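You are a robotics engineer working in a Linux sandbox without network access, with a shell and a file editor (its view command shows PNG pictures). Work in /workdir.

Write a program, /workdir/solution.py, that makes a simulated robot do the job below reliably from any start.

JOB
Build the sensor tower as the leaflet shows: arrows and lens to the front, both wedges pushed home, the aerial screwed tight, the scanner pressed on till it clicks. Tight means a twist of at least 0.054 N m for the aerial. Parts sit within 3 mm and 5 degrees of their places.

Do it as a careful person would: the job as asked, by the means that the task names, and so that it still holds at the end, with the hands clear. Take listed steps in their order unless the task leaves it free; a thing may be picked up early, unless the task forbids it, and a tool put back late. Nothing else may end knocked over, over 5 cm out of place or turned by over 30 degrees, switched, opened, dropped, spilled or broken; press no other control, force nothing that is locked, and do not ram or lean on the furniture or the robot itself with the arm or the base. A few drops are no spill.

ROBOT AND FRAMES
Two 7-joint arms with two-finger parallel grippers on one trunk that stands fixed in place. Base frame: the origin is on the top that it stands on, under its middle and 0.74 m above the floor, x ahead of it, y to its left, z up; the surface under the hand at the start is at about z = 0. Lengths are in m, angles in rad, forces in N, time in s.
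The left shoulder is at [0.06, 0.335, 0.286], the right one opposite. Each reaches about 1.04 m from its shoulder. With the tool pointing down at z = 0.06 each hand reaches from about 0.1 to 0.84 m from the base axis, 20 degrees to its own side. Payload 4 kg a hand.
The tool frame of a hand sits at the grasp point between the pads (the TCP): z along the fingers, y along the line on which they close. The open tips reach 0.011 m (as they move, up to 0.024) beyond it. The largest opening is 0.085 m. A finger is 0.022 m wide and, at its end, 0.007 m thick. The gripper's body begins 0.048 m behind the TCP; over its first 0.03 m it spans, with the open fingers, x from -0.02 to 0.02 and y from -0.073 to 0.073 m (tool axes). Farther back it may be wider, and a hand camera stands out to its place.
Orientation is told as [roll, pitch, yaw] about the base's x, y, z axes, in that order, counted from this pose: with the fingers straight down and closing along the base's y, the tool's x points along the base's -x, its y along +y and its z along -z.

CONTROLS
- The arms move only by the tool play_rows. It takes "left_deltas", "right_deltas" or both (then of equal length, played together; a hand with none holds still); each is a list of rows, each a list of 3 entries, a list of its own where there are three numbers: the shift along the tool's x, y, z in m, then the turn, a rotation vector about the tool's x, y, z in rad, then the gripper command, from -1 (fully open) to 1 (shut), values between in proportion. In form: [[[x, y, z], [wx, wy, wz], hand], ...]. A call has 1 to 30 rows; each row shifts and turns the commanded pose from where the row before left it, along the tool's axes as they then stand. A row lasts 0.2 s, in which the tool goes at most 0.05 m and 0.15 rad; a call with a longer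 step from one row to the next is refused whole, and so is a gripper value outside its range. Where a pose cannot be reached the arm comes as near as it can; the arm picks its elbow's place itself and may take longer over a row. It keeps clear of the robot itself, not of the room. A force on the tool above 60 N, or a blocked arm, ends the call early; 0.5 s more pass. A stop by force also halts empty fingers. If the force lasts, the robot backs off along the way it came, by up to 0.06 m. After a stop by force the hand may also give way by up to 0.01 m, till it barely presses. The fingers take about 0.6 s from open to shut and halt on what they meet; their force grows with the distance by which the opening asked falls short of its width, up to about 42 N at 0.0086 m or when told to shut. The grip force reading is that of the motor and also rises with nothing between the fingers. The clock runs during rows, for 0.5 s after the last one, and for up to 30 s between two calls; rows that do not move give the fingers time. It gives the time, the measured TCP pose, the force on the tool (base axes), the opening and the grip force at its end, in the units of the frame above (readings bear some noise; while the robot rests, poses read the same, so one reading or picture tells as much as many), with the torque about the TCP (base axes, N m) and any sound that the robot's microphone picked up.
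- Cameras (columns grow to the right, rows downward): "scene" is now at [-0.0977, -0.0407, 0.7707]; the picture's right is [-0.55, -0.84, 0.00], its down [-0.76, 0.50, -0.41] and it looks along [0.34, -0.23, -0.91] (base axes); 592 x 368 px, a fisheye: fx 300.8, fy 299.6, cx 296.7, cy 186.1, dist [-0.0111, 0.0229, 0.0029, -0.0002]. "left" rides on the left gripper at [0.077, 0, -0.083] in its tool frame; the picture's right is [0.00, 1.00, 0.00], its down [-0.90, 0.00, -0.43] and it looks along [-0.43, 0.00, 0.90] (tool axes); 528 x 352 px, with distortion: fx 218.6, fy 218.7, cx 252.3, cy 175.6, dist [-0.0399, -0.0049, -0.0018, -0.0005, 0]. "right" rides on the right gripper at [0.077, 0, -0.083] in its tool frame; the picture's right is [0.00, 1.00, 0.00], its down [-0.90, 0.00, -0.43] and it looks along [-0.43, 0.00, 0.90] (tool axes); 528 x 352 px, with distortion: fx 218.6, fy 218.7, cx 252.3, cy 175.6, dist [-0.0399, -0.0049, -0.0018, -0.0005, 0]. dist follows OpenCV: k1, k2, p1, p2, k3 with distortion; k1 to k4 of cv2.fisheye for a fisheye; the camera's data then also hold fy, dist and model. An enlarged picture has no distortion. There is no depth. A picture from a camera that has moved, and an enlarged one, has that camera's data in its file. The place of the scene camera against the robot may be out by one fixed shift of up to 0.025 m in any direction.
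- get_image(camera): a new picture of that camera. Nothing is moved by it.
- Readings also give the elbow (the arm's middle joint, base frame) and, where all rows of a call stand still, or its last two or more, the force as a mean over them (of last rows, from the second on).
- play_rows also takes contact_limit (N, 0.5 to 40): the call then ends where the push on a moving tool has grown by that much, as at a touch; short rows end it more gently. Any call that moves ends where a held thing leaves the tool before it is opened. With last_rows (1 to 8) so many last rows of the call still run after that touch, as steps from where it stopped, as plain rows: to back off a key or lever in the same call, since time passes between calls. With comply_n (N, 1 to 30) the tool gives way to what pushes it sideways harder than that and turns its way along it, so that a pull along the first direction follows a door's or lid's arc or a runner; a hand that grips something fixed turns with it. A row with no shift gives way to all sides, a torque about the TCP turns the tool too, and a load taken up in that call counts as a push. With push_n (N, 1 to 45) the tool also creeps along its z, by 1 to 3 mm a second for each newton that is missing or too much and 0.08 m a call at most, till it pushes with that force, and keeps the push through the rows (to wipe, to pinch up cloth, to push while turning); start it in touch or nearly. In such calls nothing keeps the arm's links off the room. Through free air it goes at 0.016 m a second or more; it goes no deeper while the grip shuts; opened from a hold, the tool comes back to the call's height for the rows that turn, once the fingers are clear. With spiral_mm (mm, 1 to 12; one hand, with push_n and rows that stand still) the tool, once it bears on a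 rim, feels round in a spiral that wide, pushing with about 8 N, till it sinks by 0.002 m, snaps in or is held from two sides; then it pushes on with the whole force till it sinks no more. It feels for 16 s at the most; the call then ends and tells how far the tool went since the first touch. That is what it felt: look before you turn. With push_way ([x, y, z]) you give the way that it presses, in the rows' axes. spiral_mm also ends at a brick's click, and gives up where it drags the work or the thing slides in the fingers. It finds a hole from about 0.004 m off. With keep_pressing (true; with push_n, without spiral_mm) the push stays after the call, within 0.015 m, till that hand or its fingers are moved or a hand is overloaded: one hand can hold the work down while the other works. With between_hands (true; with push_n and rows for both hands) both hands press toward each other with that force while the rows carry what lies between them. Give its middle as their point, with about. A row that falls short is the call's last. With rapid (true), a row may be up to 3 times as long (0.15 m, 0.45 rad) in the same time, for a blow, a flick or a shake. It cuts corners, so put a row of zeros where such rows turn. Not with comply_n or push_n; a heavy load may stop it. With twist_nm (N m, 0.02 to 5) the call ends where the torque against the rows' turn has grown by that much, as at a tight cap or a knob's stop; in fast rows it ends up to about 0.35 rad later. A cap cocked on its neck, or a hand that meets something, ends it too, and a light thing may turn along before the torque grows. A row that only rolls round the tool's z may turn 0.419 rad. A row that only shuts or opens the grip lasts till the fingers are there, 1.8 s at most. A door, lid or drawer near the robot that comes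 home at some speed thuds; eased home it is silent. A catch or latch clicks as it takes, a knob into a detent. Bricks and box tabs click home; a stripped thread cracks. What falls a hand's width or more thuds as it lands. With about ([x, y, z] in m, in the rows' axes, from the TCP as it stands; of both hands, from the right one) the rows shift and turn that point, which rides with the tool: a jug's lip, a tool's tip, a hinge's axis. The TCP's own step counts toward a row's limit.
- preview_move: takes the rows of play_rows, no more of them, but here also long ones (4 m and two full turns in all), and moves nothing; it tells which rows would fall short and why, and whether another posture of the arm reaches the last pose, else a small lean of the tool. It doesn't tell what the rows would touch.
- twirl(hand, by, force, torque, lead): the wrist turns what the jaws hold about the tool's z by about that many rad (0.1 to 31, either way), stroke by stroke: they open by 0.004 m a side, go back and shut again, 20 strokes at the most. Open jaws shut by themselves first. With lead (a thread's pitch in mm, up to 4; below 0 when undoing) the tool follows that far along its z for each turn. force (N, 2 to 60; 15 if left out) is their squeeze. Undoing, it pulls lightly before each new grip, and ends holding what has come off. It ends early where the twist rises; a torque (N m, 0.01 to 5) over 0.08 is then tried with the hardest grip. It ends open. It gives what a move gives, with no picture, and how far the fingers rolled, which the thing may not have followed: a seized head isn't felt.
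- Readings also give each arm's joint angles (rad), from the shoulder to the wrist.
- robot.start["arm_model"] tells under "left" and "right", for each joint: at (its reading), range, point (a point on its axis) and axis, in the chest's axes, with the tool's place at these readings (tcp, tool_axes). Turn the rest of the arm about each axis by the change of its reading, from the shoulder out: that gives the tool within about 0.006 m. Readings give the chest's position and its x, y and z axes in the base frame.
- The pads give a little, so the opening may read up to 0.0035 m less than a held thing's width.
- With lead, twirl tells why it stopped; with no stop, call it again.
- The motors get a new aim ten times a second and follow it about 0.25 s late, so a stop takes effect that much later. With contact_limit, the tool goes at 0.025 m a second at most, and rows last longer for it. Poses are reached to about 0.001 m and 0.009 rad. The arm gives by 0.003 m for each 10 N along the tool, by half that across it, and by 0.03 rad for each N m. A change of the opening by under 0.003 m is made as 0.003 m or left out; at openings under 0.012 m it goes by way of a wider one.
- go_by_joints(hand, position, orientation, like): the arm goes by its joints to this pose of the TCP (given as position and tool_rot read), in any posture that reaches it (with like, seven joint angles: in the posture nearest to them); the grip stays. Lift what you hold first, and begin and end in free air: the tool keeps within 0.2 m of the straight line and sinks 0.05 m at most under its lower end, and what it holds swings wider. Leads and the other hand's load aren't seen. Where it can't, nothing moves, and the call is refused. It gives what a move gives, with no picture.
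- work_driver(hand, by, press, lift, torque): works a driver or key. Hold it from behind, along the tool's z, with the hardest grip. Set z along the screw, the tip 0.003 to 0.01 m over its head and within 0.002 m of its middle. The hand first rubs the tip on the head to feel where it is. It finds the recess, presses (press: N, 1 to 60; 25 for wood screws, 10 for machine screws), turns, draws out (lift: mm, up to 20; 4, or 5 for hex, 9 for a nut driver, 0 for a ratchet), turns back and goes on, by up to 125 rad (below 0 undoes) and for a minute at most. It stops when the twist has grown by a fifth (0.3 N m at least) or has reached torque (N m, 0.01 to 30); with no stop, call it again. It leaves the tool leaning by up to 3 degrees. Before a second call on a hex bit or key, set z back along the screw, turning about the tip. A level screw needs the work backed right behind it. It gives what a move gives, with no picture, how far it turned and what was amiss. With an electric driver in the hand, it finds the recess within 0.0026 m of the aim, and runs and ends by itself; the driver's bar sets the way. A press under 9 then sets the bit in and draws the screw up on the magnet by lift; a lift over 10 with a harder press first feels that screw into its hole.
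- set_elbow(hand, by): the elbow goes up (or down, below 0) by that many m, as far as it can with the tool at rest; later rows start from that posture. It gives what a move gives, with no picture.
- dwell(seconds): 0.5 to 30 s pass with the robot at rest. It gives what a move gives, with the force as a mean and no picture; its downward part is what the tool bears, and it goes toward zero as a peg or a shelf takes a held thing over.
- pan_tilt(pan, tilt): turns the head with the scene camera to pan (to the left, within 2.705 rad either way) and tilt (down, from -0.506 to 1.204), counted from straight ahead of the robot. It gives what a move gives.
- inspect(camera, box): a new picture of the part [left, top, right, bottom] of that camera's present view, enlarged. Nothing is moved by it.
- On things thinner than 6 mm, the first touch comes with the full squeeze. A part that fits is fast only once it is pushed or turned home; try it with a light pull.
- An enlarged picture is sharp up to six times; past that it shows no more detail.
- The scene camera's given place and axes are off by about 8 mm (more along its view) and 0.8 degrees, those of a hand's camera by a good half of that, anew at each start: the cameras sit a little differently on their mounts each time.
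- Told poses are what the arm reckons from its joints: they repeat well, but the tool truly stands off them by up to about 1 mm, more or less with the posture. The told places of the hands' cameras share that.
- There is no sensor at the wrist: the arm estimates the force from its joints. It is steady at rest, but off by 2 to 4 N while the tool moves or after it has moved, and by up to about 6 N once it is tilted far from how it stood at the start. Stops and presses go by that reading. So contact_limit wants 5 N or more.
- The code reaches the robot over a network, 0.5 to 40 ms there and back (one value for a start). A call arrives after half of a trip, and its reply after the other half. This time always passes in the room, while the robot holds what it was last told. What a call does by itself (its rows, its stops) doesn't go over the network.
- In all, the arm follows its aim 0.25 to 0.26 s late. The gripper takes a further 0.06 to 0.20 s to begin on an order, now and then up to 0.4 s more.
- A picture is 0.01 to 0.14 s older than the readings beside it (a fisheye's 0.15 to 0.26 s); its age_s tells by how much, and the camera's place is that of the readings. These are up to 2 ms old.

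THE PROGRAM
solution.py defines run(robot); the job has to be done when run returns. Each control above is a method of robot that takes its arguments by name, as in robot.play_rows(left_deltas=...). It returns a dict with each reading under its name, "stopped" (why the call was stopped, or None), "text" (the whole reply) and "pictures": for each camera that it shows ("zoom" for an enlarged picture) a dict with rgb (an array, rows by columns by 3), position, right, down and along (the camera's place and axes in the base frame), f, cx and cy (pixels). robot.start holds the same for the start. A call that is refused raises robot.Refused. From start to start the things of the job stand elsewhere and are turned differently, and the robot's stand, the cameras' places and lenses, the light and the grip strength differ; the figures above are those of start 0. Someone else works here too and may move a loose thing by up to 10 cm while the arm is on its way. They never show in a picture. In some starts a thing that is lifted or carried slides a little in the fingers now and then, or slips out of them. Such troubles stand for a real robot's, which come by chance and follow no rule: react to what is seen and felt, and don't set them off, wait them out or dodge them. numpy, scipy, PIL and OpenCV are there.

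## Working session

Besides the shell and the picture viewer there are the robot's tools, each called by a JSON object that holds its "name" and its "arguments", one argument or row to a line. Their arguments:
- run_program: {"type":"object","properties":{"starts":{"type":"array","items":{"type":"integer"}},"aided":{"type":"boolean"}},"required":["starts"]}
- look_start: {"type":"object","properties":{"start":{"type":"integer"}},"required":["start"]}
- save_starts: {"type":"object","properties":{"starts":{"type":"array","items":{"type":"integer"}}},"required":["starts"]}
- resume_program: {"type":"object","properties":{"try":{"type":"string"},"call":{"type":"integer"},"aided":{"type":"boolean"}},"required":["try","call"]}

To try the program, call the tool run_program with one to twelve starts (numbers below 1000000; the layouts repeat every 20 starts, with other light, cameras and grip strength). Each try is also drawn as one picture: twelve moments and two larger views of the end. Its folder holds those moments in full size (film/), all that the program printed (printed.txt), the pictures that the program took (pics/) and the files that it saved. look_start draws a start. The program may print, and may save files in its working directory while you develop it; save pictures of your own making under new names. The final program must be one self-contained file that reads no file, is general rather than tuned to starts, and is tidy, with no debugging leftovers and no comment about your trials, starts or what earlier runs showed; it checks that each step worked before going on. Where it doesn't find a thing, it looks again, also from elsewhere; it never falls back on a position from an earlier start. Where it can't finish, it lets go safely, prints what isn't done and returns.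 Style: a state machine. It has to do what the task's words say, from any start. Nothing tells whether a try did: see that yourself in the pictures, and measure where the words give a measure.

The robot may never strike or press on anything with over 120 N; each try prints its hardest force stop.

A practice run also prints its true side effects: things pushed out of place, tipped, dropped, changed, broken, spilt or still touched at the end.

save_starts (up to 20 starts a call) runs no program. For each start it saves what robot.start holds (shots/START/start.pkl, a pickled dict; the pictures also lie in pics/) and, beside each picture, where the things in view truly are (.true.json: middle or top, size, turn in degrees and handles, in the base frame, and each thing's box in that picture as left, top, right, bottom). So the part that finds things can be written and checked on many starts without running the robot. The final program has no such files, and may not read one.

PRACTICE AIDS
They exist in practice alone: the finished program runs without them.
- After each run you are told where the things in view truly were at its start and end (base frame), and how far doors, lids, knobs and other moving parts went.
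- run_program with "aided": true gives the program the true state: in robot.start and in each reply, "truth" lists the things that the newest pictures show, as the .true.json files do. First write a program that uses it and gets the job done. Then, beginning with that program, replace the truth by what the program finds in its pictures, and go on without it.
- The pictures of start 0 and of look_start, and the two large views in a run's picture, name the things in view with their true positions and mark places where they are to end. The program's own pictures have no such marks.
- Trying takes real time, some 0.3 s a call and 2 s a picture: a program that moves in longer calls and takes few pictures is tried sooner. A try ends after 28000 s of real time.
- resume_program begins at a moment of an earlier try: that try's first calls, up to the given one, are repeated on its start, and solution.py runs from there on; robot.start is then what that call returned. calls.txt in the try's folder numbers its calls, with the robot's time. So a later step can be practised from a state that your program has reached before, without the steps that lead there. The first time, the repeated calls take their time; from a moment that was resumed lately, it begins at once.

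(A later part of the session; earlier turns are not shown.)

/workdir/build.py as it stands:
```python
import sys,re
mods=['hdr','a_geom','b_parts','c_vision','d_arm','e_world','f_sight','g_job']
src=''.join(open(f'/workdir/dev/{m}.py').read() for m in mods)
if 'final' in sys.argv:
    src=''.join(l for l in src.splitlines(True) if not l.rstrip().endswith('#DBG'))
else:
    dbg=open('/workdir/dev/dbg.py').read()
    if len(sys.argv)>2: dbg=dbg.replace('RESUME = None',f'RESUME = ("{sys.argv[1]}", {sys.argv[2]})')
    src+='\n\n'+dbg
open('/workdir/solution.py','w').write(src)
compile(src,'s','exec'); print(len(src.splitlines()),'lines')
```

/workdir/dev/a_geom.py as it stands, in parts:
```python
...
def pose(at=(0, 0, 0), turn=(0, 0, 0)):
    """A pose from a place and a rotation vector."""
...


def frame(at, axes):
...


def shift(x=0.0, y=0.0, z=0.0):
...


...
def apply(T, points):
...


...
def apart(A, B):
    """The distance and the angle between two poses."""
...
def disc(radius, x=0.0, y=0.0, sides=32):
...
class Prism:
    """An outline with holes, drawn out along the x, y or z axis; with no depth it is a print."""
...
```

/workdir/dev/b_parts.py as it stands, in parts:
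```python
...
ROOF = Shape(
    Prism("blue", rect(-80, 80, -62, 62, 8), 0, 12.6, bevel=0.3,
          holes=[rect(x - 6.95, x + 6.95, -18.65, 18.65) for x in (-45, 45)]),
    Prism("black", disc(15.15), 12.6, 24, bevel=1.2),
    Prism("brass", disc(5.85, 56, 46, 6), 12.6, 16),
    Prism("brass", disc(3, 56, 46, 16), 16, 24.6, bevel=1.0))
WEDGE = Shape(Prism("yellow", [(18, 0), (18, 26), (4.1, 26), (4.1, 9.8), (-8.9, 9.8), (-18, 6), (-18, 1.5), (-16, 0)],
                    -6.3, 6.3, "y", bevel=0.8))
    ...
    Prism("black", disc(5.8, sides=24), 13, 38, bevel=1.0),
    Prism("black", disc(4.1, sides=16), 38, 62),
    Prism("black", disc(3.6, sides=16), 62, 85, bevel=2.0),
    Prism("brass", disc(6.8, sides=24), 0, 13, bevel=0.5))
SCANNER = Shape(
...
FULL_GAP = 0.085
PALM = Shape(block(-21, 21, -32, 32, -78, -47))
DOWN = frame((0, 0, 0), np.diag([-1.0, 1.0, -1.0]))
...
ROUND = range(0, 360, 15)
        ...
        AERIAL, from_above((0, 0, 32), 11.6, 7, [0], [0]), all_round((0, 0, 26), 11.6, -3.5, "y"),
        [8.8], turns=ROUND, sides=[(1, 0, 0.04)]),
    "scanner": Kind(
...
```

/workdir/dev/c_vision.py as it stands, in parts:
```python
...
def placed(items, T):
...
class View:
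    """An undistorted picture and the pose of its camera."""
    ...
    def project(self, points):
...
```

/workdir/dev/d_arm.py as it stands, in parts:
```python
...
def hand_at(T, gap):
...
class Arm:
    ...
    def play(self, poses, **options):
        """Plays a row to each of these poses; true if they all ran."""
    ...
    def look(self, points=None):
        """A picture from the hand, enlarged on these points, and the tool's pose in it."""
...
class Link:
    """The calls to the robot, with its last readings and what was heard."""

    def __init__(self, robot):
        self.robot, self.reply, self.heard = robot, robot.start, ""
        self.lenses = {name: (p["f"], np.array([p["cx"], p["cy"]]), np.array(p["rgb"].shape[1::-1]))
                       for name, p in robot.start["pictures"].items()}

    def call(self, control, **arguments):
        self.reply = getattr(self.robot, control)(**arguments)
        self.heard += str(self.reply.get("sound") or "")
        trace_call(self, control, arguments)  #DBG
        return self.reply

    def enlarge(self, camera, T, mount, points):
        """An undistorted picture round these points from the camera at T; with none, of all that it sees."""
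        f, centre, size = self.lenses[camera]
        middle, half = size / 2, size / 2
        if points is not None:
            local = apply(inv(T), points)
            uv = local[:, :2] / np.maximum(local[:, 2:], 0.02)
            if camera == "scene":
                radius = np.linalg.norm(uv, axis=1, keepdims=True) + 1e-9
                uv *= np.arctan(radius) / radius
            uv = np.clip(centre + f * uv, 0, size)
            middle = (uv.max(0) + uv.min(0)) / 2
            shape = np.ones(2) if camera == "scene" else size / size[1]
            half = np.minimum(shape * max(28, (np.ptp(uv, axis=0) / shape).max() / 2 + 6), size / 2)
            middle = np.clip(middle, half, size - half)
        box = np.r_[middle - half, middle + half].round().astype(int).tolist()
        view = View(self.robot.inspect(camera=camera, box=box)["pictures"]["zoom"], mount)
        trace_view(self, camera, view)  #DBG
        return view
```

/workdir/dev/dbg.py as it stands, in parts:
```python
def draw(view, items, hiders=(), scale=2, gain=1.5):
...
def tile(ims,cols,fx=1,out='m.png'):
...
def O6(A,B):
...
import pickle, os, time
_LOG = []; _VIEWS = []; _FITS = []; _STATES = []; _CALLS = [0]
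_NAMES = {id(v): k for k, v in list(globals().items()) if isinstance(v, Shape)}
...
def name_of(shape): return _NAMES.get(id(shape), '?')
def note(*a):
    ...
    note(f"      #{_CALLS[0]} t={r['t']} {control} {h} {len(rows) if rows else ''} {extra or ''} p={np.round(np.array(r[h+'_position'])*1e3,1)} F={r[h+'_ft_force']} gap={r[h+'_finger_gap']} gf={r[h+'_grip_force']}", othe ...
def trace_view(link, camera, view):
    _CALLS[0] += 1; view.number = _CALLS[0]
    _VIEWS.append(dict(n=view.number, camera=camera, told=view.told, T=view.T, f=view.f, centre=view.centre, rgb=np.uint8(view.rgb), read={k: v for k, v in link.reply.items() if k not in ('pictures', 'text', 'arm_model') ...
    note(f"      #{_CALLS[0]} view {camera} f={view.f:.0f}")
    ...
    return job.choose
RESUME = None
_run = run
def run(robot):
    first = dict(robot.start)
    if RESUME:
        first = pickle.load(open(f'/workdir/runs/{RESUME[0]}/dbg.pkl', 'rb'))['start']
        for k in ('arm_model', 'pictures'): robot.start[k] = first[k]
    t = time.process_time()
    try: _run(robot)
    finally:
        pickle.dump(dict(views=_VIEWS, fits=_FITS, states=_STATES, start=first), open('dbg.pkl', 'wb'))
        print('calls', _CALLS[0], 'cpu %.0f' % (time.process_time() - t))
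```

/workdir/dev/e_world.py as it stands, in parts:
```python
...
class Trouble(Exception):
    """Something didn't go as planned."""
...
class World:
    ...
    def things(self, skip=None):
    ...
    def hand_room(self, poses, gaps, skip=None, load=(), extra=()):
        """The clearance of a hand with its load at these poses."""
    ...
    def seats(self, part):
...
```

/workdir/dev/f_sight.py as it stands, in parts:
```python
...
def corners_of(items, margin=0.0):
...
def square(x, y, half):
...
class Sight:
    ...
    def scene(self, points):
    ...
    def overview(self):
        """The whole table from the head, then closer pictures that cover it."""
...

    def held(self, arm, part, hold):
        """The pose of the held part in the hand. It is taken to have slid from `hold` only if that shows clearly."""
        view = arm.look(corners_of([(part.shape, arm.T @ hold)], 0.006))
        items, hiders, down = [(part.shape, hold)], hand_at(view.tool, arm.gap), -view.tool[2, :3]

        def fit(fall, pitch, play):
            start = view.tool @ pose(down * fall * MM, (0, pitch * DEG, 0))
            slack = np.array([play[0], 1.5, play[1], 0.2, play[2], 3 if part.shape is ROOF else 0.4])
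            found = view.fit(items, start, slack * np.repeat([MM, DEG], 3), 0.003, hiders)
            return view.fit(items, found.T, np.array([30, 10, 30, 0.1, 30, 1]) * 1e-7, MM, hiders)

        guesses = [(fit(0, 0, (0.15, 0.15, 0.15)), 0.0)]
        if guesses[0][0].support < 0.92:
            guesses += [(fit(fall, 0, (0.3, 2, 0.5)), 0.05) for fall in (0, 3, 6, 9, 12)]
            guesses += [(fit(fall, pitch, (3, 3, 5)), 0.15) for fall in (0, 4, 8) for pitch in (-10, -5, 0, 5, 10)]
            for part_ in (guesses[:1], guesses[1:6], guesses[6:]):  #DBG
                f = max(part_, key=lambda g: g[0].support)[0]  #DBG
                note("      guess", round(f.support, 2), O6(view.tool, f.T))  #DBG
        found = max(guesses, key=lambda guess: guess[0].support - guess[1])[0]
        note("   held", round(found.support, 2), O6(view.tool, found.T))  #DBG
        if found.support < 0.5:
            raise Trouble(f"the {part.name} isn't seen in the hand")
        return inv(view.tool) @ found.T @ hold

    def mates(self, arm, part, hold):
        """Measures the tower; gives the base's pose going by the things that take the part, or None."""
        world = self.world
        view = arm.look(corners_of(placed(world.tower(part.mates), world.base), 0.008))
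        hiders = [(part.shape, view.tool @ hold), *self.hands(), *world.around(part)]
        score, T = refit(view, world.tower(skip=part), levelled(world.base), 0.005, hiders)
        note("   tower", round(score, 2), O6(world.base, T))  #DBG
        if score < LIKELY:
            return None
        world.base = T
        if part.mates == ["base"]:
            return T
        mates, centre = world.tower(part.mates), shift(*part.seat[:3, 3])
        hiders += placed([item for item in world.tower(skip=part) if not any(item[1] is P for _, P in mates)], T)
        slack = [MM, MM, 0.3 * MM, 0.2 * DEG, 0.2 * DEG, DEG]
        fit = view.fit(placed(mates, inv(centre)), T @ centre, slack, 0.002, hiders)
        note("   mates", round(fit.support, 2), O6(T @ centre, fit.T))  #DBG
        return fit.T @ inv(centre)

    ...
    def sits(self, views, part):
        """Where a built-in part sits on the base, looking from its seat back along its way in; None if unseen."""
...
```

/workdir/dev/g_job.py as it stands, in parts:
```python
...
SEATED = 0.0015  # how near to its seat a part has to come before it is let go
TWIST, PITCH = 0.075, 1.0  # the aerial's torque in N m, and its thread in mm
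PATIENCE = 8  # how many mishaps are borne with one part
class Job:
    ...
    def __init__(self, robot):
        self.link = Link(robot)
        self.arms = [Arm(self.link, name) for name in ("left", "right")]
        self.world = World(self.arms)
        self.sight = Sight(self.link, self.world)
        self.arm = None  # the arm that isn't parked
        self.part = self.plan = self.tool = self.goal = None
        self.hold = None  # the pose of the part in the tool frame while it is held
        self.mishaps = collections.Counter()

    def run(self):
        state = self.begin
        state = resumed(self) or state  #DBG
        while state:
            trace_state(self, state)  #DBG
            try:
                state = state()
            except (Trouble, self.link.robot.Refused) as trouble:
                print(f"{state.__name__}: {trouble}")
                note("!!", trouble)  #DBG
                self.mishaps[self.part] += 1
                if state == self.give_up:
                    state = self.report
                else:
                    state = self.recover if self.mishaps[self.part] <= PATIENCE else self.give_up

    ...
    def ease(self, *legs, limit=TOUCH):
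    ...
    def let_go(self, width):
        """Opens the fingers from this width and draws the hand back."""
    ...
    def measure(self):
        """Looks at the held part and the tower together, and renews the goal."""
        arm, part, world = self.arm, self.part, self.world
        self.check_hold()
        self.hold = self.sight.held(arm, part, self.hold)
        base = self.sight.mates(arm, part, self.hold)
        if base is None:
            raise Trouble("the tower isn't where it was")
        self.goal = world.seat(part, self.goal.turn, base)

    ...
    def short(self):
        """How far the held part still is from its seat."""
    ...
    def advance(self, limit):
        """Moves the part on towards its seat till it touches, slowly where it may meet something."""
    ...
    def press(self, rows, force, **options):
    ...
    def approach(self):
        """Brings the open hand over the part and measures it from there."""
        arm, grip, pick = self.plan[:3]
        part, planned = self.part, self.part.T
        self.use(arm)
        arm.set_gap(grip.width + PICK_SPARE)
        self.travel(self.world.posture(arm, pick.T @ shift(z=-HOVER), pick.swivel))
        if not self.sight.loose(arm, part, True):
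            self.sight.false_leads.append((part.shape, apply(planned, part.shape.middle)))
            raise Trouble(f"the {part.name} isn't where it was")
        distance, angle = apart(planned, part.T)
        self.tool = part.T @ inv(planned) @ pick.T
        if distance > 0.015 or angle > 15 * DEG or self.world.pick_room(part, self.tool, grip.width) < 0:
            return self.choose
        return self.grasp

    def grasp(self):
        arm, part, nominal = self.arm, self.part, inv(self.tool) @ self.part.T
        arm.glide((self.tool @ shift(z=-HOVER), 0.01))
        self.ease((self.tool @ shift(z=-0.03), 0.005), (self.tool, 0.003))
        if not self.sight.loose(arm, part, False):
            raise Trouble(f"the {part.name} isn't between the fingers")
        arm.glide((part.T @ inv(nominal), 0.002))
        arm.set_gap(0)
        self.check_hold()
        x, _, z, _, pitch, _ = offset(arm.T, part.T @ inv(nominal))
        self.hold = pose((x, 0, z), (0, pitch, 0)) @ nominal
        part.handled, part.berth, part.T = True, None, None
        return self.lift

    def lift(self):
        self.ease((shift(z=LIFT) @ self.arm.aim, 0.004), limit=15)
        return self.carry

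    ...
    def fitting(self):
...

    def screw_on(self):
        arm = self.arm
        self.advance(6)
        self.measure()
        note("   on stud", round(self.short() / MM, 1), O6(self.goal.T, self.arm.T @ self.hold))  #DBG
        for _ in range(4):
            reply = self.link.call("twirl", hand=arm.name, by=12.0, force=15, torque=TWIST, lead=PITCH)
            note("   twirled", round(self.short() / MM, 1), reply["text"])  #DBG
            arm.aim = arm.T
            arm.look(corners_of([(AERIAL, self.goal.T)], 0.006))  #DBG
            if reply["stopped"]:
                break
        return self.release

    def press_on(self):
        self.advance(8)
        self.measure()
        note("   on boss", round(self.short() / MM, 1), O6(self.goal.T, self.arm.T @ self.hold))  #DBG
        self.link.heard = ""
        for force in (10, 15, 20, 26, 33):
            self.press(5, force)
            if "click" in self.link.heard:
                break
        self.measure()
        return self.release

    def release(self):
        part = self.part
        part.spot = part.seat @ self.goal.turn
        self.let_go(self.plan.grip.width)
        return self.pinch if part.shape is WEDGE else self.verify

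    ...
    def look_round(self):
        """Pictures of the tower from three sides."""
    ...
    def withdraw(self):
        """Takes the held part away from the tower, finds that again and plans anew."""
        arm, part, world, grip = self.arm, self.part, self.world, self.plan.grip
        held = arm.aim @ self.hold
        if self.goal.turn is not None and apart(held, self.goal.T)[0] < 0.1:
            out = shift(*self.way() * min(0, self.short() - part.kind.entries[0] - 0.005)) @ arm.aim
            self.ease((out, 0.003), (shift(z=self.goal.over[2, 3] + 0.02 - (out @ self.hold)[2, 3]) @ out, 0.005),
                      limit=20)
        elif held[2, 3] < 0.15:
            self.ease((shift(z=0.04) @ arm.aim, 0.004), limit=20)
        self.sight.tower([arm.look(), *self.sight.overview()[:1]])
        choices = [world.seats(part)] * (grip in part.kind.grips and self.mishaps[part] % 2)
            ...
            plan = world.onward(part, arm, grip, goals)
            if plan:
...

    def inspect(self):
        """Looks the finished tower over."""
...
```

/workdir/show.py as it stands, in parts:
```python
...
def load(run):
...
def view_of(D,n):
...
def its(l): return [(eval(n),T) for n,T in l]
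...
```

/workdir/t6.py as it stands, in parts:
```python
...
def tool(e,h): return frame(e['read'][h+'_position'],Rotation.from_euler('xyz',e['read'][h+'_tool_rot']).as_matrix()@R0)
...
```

{"name": "resume_program", "arguments": {
  "try": "020_start5",
  "call": 298
}}

```text
start 5: the program ran to its end; ended at 662 s after 38 calls; force stops 0; side effects: tw aerial is still touched; picture: runs/021_start5/film.png
truly, at the start (base frame, m): tower base middle [0.368, 0.085, 0.011], turned -80.0 degrees; gyro module middle [0.178, -0.062, 0.011], turned 19.0 degrees; tabbed side wall middle [0.308, 0.393, 0.07], turned -83.0 degrees; tabbed side wall middle [0.357, 0.399, 0.07], turned -83.0 degrees; notched front panel middle [0.208, 0.38, 0.047], turned -83.0 degrees; windowed rear panel middle [0.258, 0.387, 0.047], turned -83.0 degrees; camera middle [0.169, 0.043, 0.015], turned -140.0 degrees; roof plate middle [0.371, -0.127, 0.012], turned -84.0 degrees; wedge middle [0.238, -0.235, 0.013], turned -88.0 degrees; wedge middle [0.485, -0.197, 0.013], turned -65.0 degrees; laser scanner middle [0.2, 0.211, 0.024], turned -80.0 degrees; aerial middle [0.344, 0.305, 0.055], turned -83.0 degrees; leaflet middle [0.584, 0.095, 0.133], turned -90.0 degrees; panel holder middle [0.285, 0.375, 0.017], turned -83.0 degrees
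truly, at the end (base frame, m): tower base middle [0.368, 0.085, 0.011], turned -80.0 degrees; tabbed side wall middle [0.377, 0.041, 0.063], turned -170.0 degrees; tabbed side wall middle [0.36, 0.13, 0.063], turned -170.0 degrees; notched front panel middle [0.324, 0.078, 0.052], turned -80.0 degrees; windowed rear panel middle [0.413, 0.094, 0.052], turned -80.0 degrees; camera middle [0.319, 0.077, 0.071], turned -80.0 degrees; roof plate middle [0.368, 0.086, 0.099], turned -80.0 degrees; wedge middle [0.377, 0.039, 0.112], turned -80.0 degrees; wedge middle [0.359, 0.133, 0.112], turned 100.0 degrees; laser scanner middle [0.2, 0.211, 0.024], turned -80.0 degrees; aerial middle [0.423, 0.039, 0.145], turned -123.0 degrees; leaflet middle [0.584, 0.095, 0.133], turned -90.0 degrees; panel holder middle [0.285, 0.375, 0.017], turned -83.0 degrees
open [-0.009, 0.0, 2.337] [-0.09, -0.22, 0.07] 0.0189 0.1  
shut [-0.009, 0.0, 2.337] [-0.06, -0.23, 0.12] 0.012 29.4  
fwd 0.025 [-0.007, 0.0, 2.318] [0.26, -0.39, 0.17] 0.012 30.4  
fwd 0.050 [-0.007, 0.0, 2.29] [0.22, 0.11, 0.3] 0.012 29.8  
fwd 0.075 [-0.007, 0.0, 2.265] [0.21, 0.02, 0.13] 0.012 29.7  
fwd 0.100 [-0.007, 0.0, 2.243] [0.19, 0.07, 0.12] 0.012 29.3  
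fwd 0.125 [-0.005, 0.0, 2.22] [0.26, 0.09, -0.03] 0.012 30.2  
fwd 0.150 [-0.004, 0.002, 2.196] [0.24, 0.18, 0.11] 0.012 29.8  
fwd 0.175 [-0.005, -0.004, 2.169] [0.03, 0.06, 0.05] 0.012 29.6  
fwd 0.200 [-0.003, -0.001, 2.147] [0.06, -0.17, 0.05] 0.012 29.3  
fwd 0.225 [-0.004, -0.002, 2.122] [0.09, 0.05, 0.15] 0.012 30.2  
fwd 0.250 [-0.004, -0.001, 2.096] [0.12, 0.09, 0.0] 0.012 29.9  
fwd 0.275 [-0.003, 0.0, 2.068] [0.11, -0.08, 0.18] 0.012 29.3  
fwd 0.300 [-0.005, -0.009, 2.044] [0.09, -0.16, 0.14] 0.012 29.4  
fwd 0.40 [-0.009, -0.003, 1.944] [0.27, -0.08, 0.24] 0.012 29.5  
fwd 0.50 [-0.007, -0.002, 1.846] [0.12, 0.08, 0.24] 0.012 30.1  
fwd 0.60 [-0.005, -0.002, 1.745] [0.23, -0.14, 0.27] 0.012 29.7  
fwd 0.70 [-0.005, -0.007, 1.646] [-0.03, 0.09, 0.31] 0.012 29.0  
fwd 0.80 [-0.003, -0.007, 1.542] [0.12, -0.08, 0.4] 0.012 30.2  
fwd 0.90 [0.0, -0.005, 1.445] [0.15, 0.28, 0.27] 0.012 29.8  
fwd 1.00 [0.0, -0.005, 1.342] [-0.03, -0.21, 0.01] 0.012 30.1  
fwd 1.10 [0.0, -0.005, 1.246] [0.16, -0.1, 0.22] 0.012 30.1  
open [0.0, -0.005, 1.238] [0.02, -0.25, 0.11] 0.0189 0.1  
shut [0.0, -0.005, 1.236] [0.03, -0.26, 0.06] 0.012 29.6  
back [0.0, -0.005, 1.271] [-0.07, -0.16, -0.08] 0.012 29.7  
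back [0.0, -0.005, 1.295] [0.25, -0.14, 0.01] 0.012 30.3  
back [0.0, -0.005, 1.329] [0.11, -0.07, 0.02] 0.012 29.7  
back [0.0, -0.006, 1.356] [0.38, -0.1, -0.07] 0.012 30.0  
back [-0.007, -0.007, 1.389] [0.34, 0.02, 0.01] 0.012 29.6  
back [-0.005, -0.007, 1.417] [0.04, -0.11, -0.03] 0.012 29.9  
back [-0.005, -0.007, 1.447] [0.28, -0.41, 0.01] 0.012 29.7  
back [-0.005, -0.007, 1.477] [0.2, -0.18, 0.06] 0.012 29.7  
back [-0.005, -0.007, 1.677] [0.2, -0.03, 0.24] 0.012 30.2  
back [-0.005, -0.005, 1.881] [0.04, 0.14, 0.09] 0.012 29.5  
back [-0.007, -0.003, 2.08] [0.37, 0.08, 0.09] 0.012 29.6  
back [-0.007, -0.004, 2.281] [0.25, -0.06, 0.09] 0.012 30.2  
back [-0.008, 0.0, 2.482] [0.48, -0.02, 0.14] 0.012 29.5  
back [-0.008, 0.0, 2.681] [0.14, -0.25, 0.17] 0.012 29.9
```

```bash
cd /workdir; cat > t12.py <<'E'
exec(open('show.py').read().split("if __name__")[0])
ims=[]
for run,ns in (('020_start5',(291,294,296,298)),('020_start4',(330,333,335,337))):
    D=load(run)
    for n in ns:
        v=view_of(D,n); r=v.read
        side=[s for s in ('left','right') if r[s+'_position'][2]<.3][0]
        base=[f for f in D['fits'] if f['n']==ns[0]+1 and len(f['items'])>3][0]
        B=base['T']@base['items'][0][1]
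        seat=B@shift(0.056,0.046,0.1026)
        T=frame(r[side+'_position'],Rotation.from_euler('xyz',r[side+'_tool_rot']).as_matrix())@DOWN
        res=[v.fit([(AERIAL,HERE)],shift(z=z*MM)@seat,[.5*MM,.5*MM,2*MM,.003,.003,1e-4],.002,hand_at(T,r[side+'_finger_gap'])) for z in (0,2,4)]
        f=max(res,key=lambda f:f.support)
        print(run,n,round(f.support,2),O6(seat,f.T),r[side+'_position'])
        im=draw(v,[(AERIAL,f.T)],hand_at(T,r[side+'_finger_gap']),gain=2); c=im.shape[1]//2; ims.append(im[:,c-200:c+200])
tile(ims,4,.7,'m.png')
E
python t12.py
```

```text
020_start5 291 0.75 [ 0.29  0.18  5.11  0.15  0.02 -0.  ] [0.4244, 0.0388, 0.1569]
020_start5 294 0.73 [-0.18  1.04  3.19 -0.02  0.07  0.  ] [0.4245, 0.0393, 0.1556]
020_start5 296 0.69 [-1.27  0.27  1.7  -0.04 -0.12 -0.  ] [0.4239, 0.0392, 0.1545]
020_start5 298 0.73 [-0.17  0.38  2.13 -0.04  0.07  0.  ] [0.4245, 0.0382, 0.1534]
020_start4 330 0.62 [-0.54  0.15  5.53 -0.01 -0.07 -0.  ] [0.3363, -0.0667, 0.1562]
020_start4 333 0.79 [-0.27  0.02  4.03 -0.01 -0.14 -0.  ] [0.3371, -0.0661, 0.1549]
020_start4 335 0.78 [ 0.8   0.67  4.26 -0.02 -0.03  0.  ] [0.3366, -0.0663, 0.1538]
020_start4 337 0.83 [ 0.08  0.61  2.66  0.07 -0.07  0.  ] [0.3358, -0.0669, 0.1536]
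```

View /workdir/m.png

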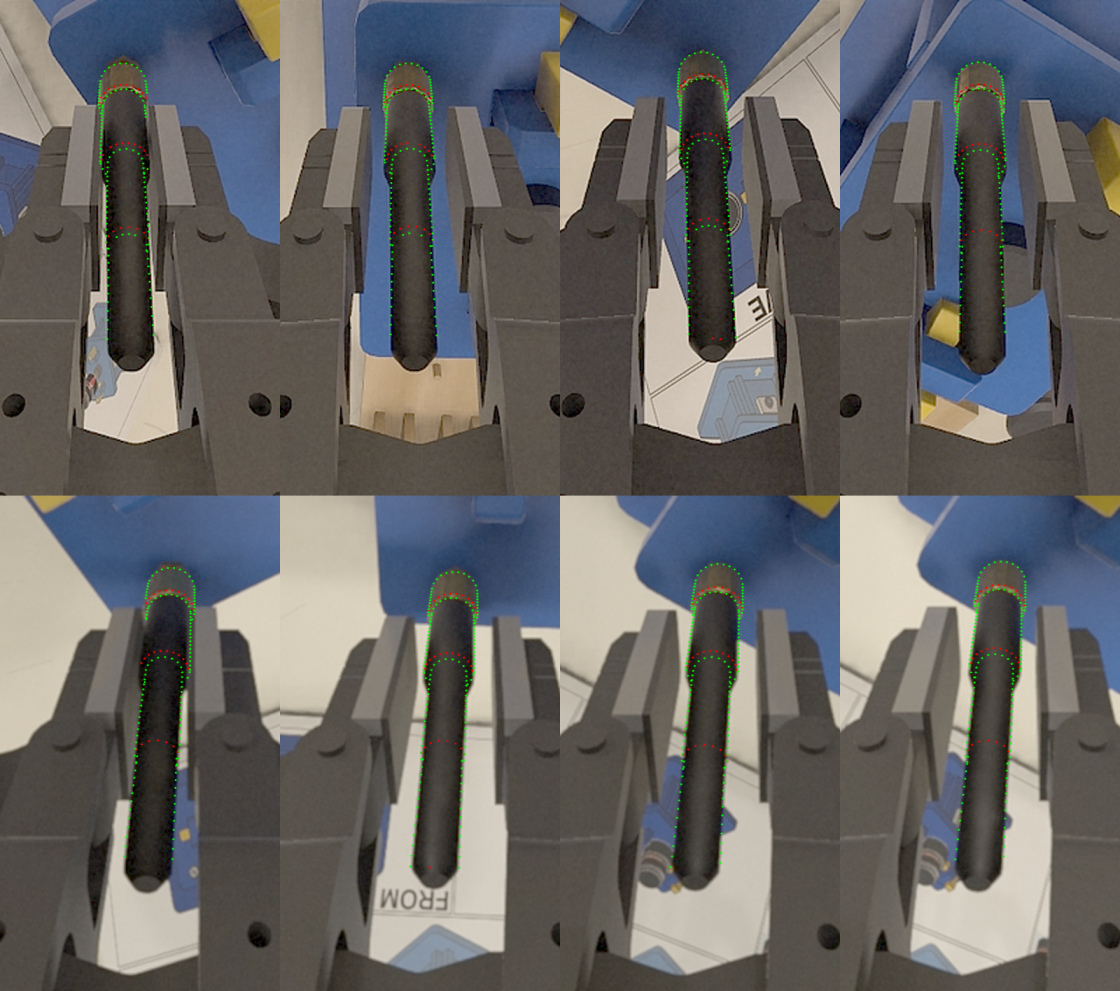

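```bash
cd /workdir; cat > t13.py <<'E'
exec(open('show.py').read().split("if __name__")[0])
name=sys.argv[1]; ims=[]; shape=eval(name)
for run in sys.argv[2:]:
    D=load(run)
    ns=sorted({f['n'] for f in D['fits'] if [x for x,_ in f['items']]==[name] and [v for v in D['views'] if v['n']==f['n']][0]['camera']!='scene'})
    for n in ns:
        F=[f for f in D['fits'] if f['n']==n and [x for x,_ in f['items']]==[name]]
        if abs(F[0]['slack'][2]-.0005)>1e-6 or abs(F[0]['slack'][3]-.003)>1e-6: continue
        f=max(F,key=lambda f:f['support']); v=view_of(D,n); H=its(f['hiders'])
        items=[(shape,f['items'][0][1])]
        g=v.fit(items,f['T'],f['slack'],.002,H)
        print(run,n,round(f['support'],2),round(g.support,2),O6(f['T'],g.T))
        uv=v.project(corners_of(placed(items,g.T))); c=(uv.max(0)+uv.min(0))/2; h=np.ptp(uv,axis=0).max()/2+8
        s=200/h
        im=draw(v,placed(items,g.T),H,scale=s,gain=1.8)
        ims.append(cv2.getRectSubPix(im,(400,400),tuple(float(x) for x in c*s)))
tile(ims[:12],4,1,'m.png')
E
python t13.py WEDGE 020_start4 020_start5
```

```text
020_start4 222 0.97 0.97 [ 0.03  0.12 -0.29 -0.03  0.    0.01]
020_start4 225 1.0 1.0 [ 0.    0.01 -0.02 -0.01  0.01  0.  ]
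020_start4 257 0.96 0.98 [ 0.01 -0.04  0.02  0.08  0.02 -0.  ]
020_start4 260 0.99 0.99 [-0.01  0.07 -0.15 -0.05  0.01 -0.  ]
020_start5 203 0.97 0.97 [-0.04  0.1  -0.22 -0.01 -0.02  0.  ]
020_start5 206 0.98 0.98 [ 0.06 -0.09  0.09 -0.06 -0.04 -0.02]
020_start5 239 0.99 0.99 [-0.    0.07 -0.13  0.02 -0.01  0.  ]
020_start5 242 0.99 0.99 [ 0.01 -0.16  0.16 -0.06 -0.   -0.  ]
```

View /workdir/m.png

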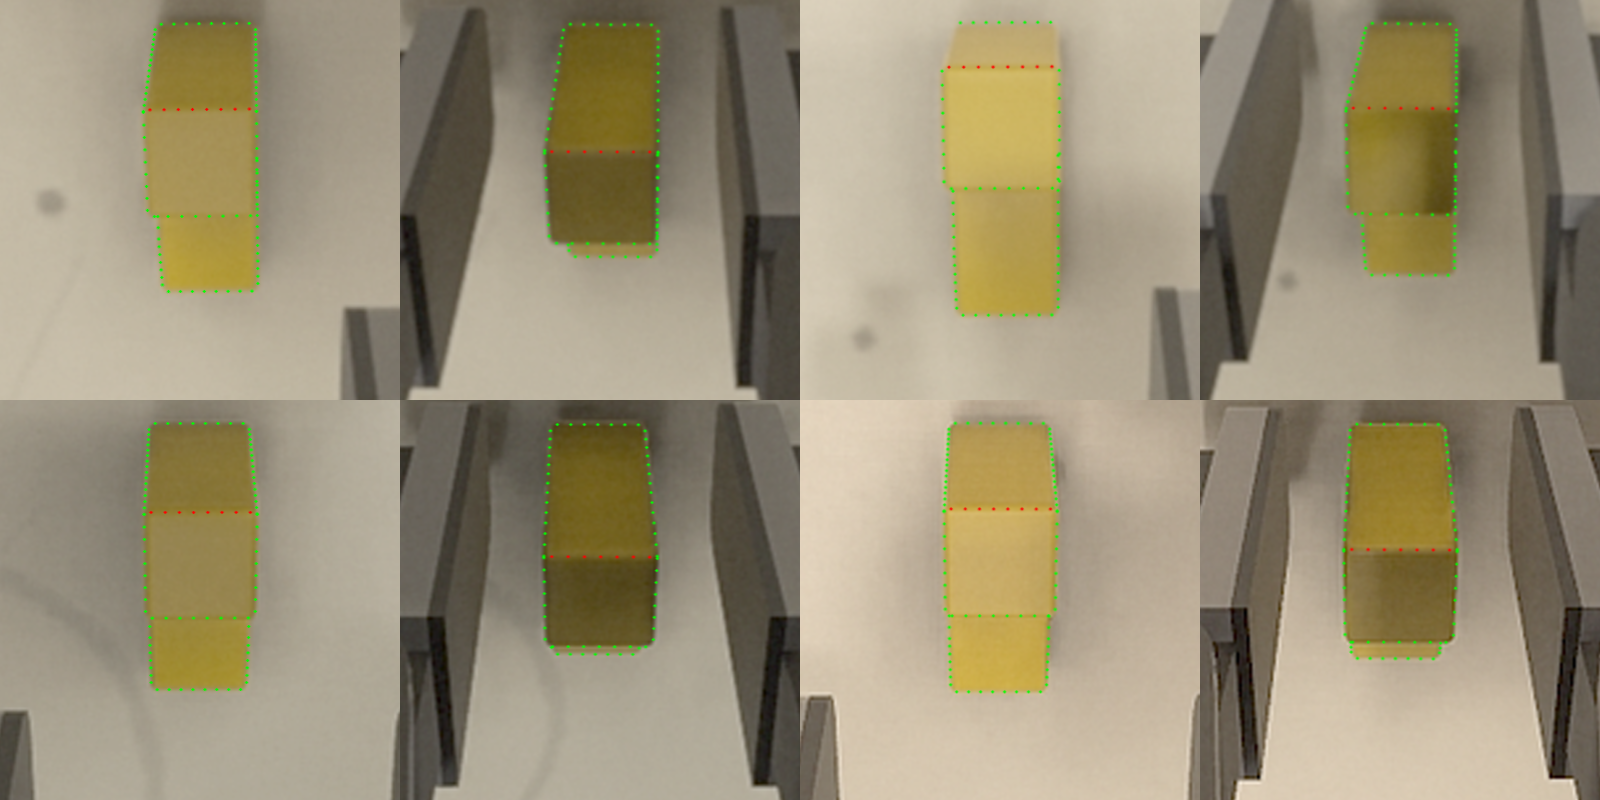

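```bash
cd /workdir; python - <<'E'
exec(open('show.py').read().split("if __name__")[0])
D=load('020_start5'); v=view_of(D,294); r=v.read
T=frame(r['left_position'],Rotation.from_euler('xyz',r['left_tool_rot']).as_matrix())@DOWN
for py in (440,428):
    uv=np.array([v.size[0]/2,py/1.4]); ray=v.T[:3,:3]@np.r_[(uv-v.centre)/v.f,1]
    e=apply(inv(T),v.eye); d=ray@T[:3,:3]
    print(e*1e3,[np.round((e+d*(x*MM-e[0])/d[0])*1e3,1) for x in (37,30,21,0)])
E
cd dev; python - <<'E'
def edit(f):
    global s,name
    name=f; s=open(f).read()
def save(): open(name,'w').write(s)
def rep(a,b):
    global s
    assert s.count(a)>=1,a
    s=s.replace(a,b)
edit('b_parts.py')
rep('''    Prism("black", disc(4.1, sides=16), 38, 62),
    Prism("black", disc(3.6, sides=16), 62, 85, bevel=2.0),
''','''    Prism("black", disc(3.85, sides=16), 38, 85, bevel=2.0),
''')
rep('[8.8], turns=ROUND','[8.6, 3.8], turns=ROUND')
save()
edit('d_arm.py')
rep('''        self.heard += str(self.reply.get("sound") or "")
''','')
rep('''with its last readings and what was heard."""''','''with its last readings."""''')
rep('''self.robot, self.reply, self.heard = robot, robot.start, ""''','''self.robot, self.reply = robot, robot.start''')
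rep('''        view = View(self.robot.inspect(camera=camera, box=box)["pictures"]["zoom"], mount)
        trace_view(self, camera, view)  #DBG
''','''        reply = self.robot.inspect(camera=camera, box=box)
        view = View(reply["pictures"]["zoom"], mount)
        trace_view(self, camera, view, reply)  #DBG
''')
save()
edit('dbg.py')
rep('def trace_view(link, camera, view):','def trace_view(link, camera, view, reply):')
rep('rgb=np.uint8(view.rgb),','rgb=np.uint8(view.rgb), truth=reply.get("truth"),')
rep('_LOG = [];','_LOG = []; _HELD = [];')
rep('states=_STATES,','states=_STATES, held=_HELD,')
rep('RESUME = None','''def trace_held(view, arm, part, hold, touch, hiders):
    _HELD.append(dict(n=view.number, name=part.name, tool=view.tool, gap=arm.gap, hold=hold, touch=touch, hiders=[(name_of(s), T) for s, T in hiders]))
def trace_trouble(job):
    try:
        t = job.link.robot.start.get('truth') is not None and job.link.robot.get_image(camera='scene')['truth']
        if t:
            _CALLS[0] += 1
            for x in (t['things'] if isinstance(t, dict) else t): note('      truth', x['name'], x['centre'], x['yaw'], x['tilt'], x['foot_top_z'])
    except Exception as e: note('truth failed', e)
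RESUME = None''')
save()
edit('f_sight.py')
a=s.index('    def held(self'); b=s.index('    def mates(self')
s=s[:a]+'''    def held(self, arm, part, hold, grip):
        """The pose of the held part in the hand. It is taken to have slid from `hold` only if that shows clearly."""
        view = arm.look(corners_of([(part.shape, arm.T @ hold)], 0.006))
        hiders, down = hand_at(view.tool, arm.gap) + self.world.things(part), -view.tool[2, :3]
        pivot = pose(apply(inv(grip.T), grip.touch), (0, math.atan2(down[0], down[2]), 0))
        items = [(part.shape, inv(pivot) @ hold)]
        lever = abs(apply(items[0][1], part.shape.middle)[0]) / MM
        trace_held(view, arm, part, hold, apply(inv(grip.T), grip.touch), hiders)  #DBG

        def fit(fall, pitch, play):
            start = view.tool @ pivot @ pose((0, 0, fall * MM), (0, pitch * DEG, 0))
            slack = np.array([play[0], 1.5, play[1], 0.2, play[2], 3 if part.shape is ROOF else 0.4])
            found = view.fit(items, start, slack * np.repeat([MM, DEG], 3), 0.003, hiders)
            return view.fit(items, found.T, np.array([30, 10, 30, 0.1, 30, 1]) * 1e-7, MM, hiders)

        guesses = [(fit(0, 0, (0.15, 0.15, 0.15)), 0.0)]
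        if guesses[0][0].support < 0.92:
            guesses += [(fit(fall, 0, (0.3, 2, min(3, 0.5 + 0.15 * lever))), 0.05) for fall in (0, 3, 6, 9, 12)]
            guesses += [(fit(fall, pitch, (2, 3, 5)), 0.22) for fall in (0, 4, 8) for pitch in (-10, -5, 0, 5, 10)]
            for part_ in (guesses[:1], guesses[1:6], guesses[6:]):  #DBG
                f = max(part_, key=lambda g: g[0].support)[0]  #DBG
                note("      guess", round(f.support, 2), O6(view.tool @ pivot, f.T))  #DBG
        found = max(guesses, key=lambda guess: guess[0].support - guess[1])[0]
        note("   held", round(found.support, 2), O6(view.tool @ pivot, found.T))  #DBG
        if found.support < 0.5:
            raise Trouble(f"the {part.name} isn't seen in the hand")
        return inv(view.tool) @ found.T @ items[0][1]

'''+s[b:]
save()
edit('g_job.py')
rep('self.sight.held(arm, part, self.hold)','self.sight.held(arm, part, self.hold, self.plan.grip)')
rep('''                note("!!", trouble)  #DBG
''','''                note("!!", trouble); trace_trouble(self)  #DBG
''')
rep('''            self.sight.false_leads.append((part.shape, apply(planned, part.shape.middle)))
''','''            self.sight.false_leads.append((part.shape, apply(planned, part.shape.middle)))
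            if part.handled:
                part.T = part.berth = None
''')
rep('''        part.handled, part.berth, part.T = True, None, None
        return self.lift

    def lift(self):
        self.ease((shift(z=LIFT) @ self.arm.aim, 0.004), limit=15)
''','''        part.handled = True
        for goal in self.world.seats(part):
            x, y, z = (goal.T - part.T)[:3, 3]
            if math.hypot(x, y, z * (part.shape is WEDGE)) < 0.004 + 0.02 * (part.shape is WEDGE) \\
                    and abs(z) < part.kind.entries[0] + 0.003 and apart(goal.T, part.T)[1] < 7 * DEG:
                self.goal = goal
                self.measure()
                return self.fitting()
        return self.lift

    def lift(self):
        self.ease((shift(z=LIFT) @ self.arm.aim, 0.004), limit=15)
        self.part.T = self.part.berth = None
''')
rep('TWIST, PITCH = 0.075, 1.0','TWIST, PITCH = 0.08, 1.0')
a=s.index('    def screw_on(self'); b=s.index('    def release(self')
s=s[:a]+'''    def screw_on(self):
        """Sets the aerial on its stud and twirls it till it is tight at a fresh grip, too."""
        arm, part = self.arm, self.part
        self.advance(6)
        self.measure()
        if self.short() > part.kind.entries[1] + 0.002:
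            raise Trouble(f"the {part.name} doesn't go over its stud")
        self.hold, part.T = None, self.goal.T
        for _ in range(5):
            reply = self.link.call("twirl", hand=arm.name, by=28.0, force=20, torque=TWIST, lead=PITCH)
            arm.aim, arm.grip = arm.T, 0
            if "twist" in str(reply["stopped"]) and reply["fingers rolled"] < 1.5:
                return self.release
        raise Trouble(f"the {part.name} doesn't get tight")

    def press_on(self):
        """Presses the scanner on its boss, harder and harder, till it clicks."""
        self.advance(8)
        self.measure()
        if self.short() > 0.004:
            raise Trouble(f"the {self.part.name} doesn't go over its boss")
        for force in (15, 20, 24, 28, 33, 38):
            self.press(6, force)
            if self.link.reply.get("heard"):
                return self.release
        raise Trouble(f"the {self.part.name} doesn't click")

'''+s[b:]
rep('''        part.spot = part.seat @ self.goal.turn
        self.let_go(''','''        part.spot, part.T, part.berth = part.seat @ self.goal.turn, None, None
        self.let_go(''')
rep('''        self.hold = None
        if arm and world.hand_room([arm.T], [arm.gap]) < 0.02:
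            self.let_go(arm.gap * (arm.grip == 1) or arm.gap - DROP_SPARE)
        return self.survey
''','''        lost, self.hold = self.hold is not None, None
        if arm and world.hand_room([arm.T], [arm.gap]) < 0.02:
            self.let_go(arm.gap * (arm.grip == 1) or arm.gap - DROP_SPARE)
        if lost and self.goal.turn is not None and np.linalg.norm((arm.T - self.goal.T)[:2, 3]) < 0.1:
            return self.retrace
        return self.survey

    def retrace(self):
        """Looks whether a part that slipped out over the tower has fallen onto its way in."""
        part, views = self.part, self.look_round()
        part.spot = part.seat @ self.goal.turn
        T = self.sight.sits(views, part)
        part.spot = None
        if T is None:
            return self.survey
        part.T = self.world.base @ T
        return self.choose
''')
rep('''self.sight.overview()[:1]])''','''self.sight.scene(square(0.28, 0, 0.48))])''')
save()
E
cd ..; python build.py
```

```text
[ 74.87  -1.95 -85.05] [array([ 37. ,  -0.6, -65.2]), array([ 30. ,  -0.4, -61.6]), array([ 21. ,  -0.1, -56.9]), array([  0. ,   0.6, -45.9])]
[ 74.87  -1.95 -85.05] [array([ 37. ,  -0.6, -64.5]), array([ 30. ,  -0.4, -60.7]), array([ 21. ,  -0.1, -55.8]), array([  0. ,   0.7, -44.4])]
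2002 lines
```

```bash
cd /workdir; sed -i 's/PALM = Shape(block(-21, 21, -32, 32, -78, -47))/PALM = Shape(block(-21, 21, -32, 32, -78, -56))/' dev/b_parts.py; python build.py
```

```text
2002 lines
```

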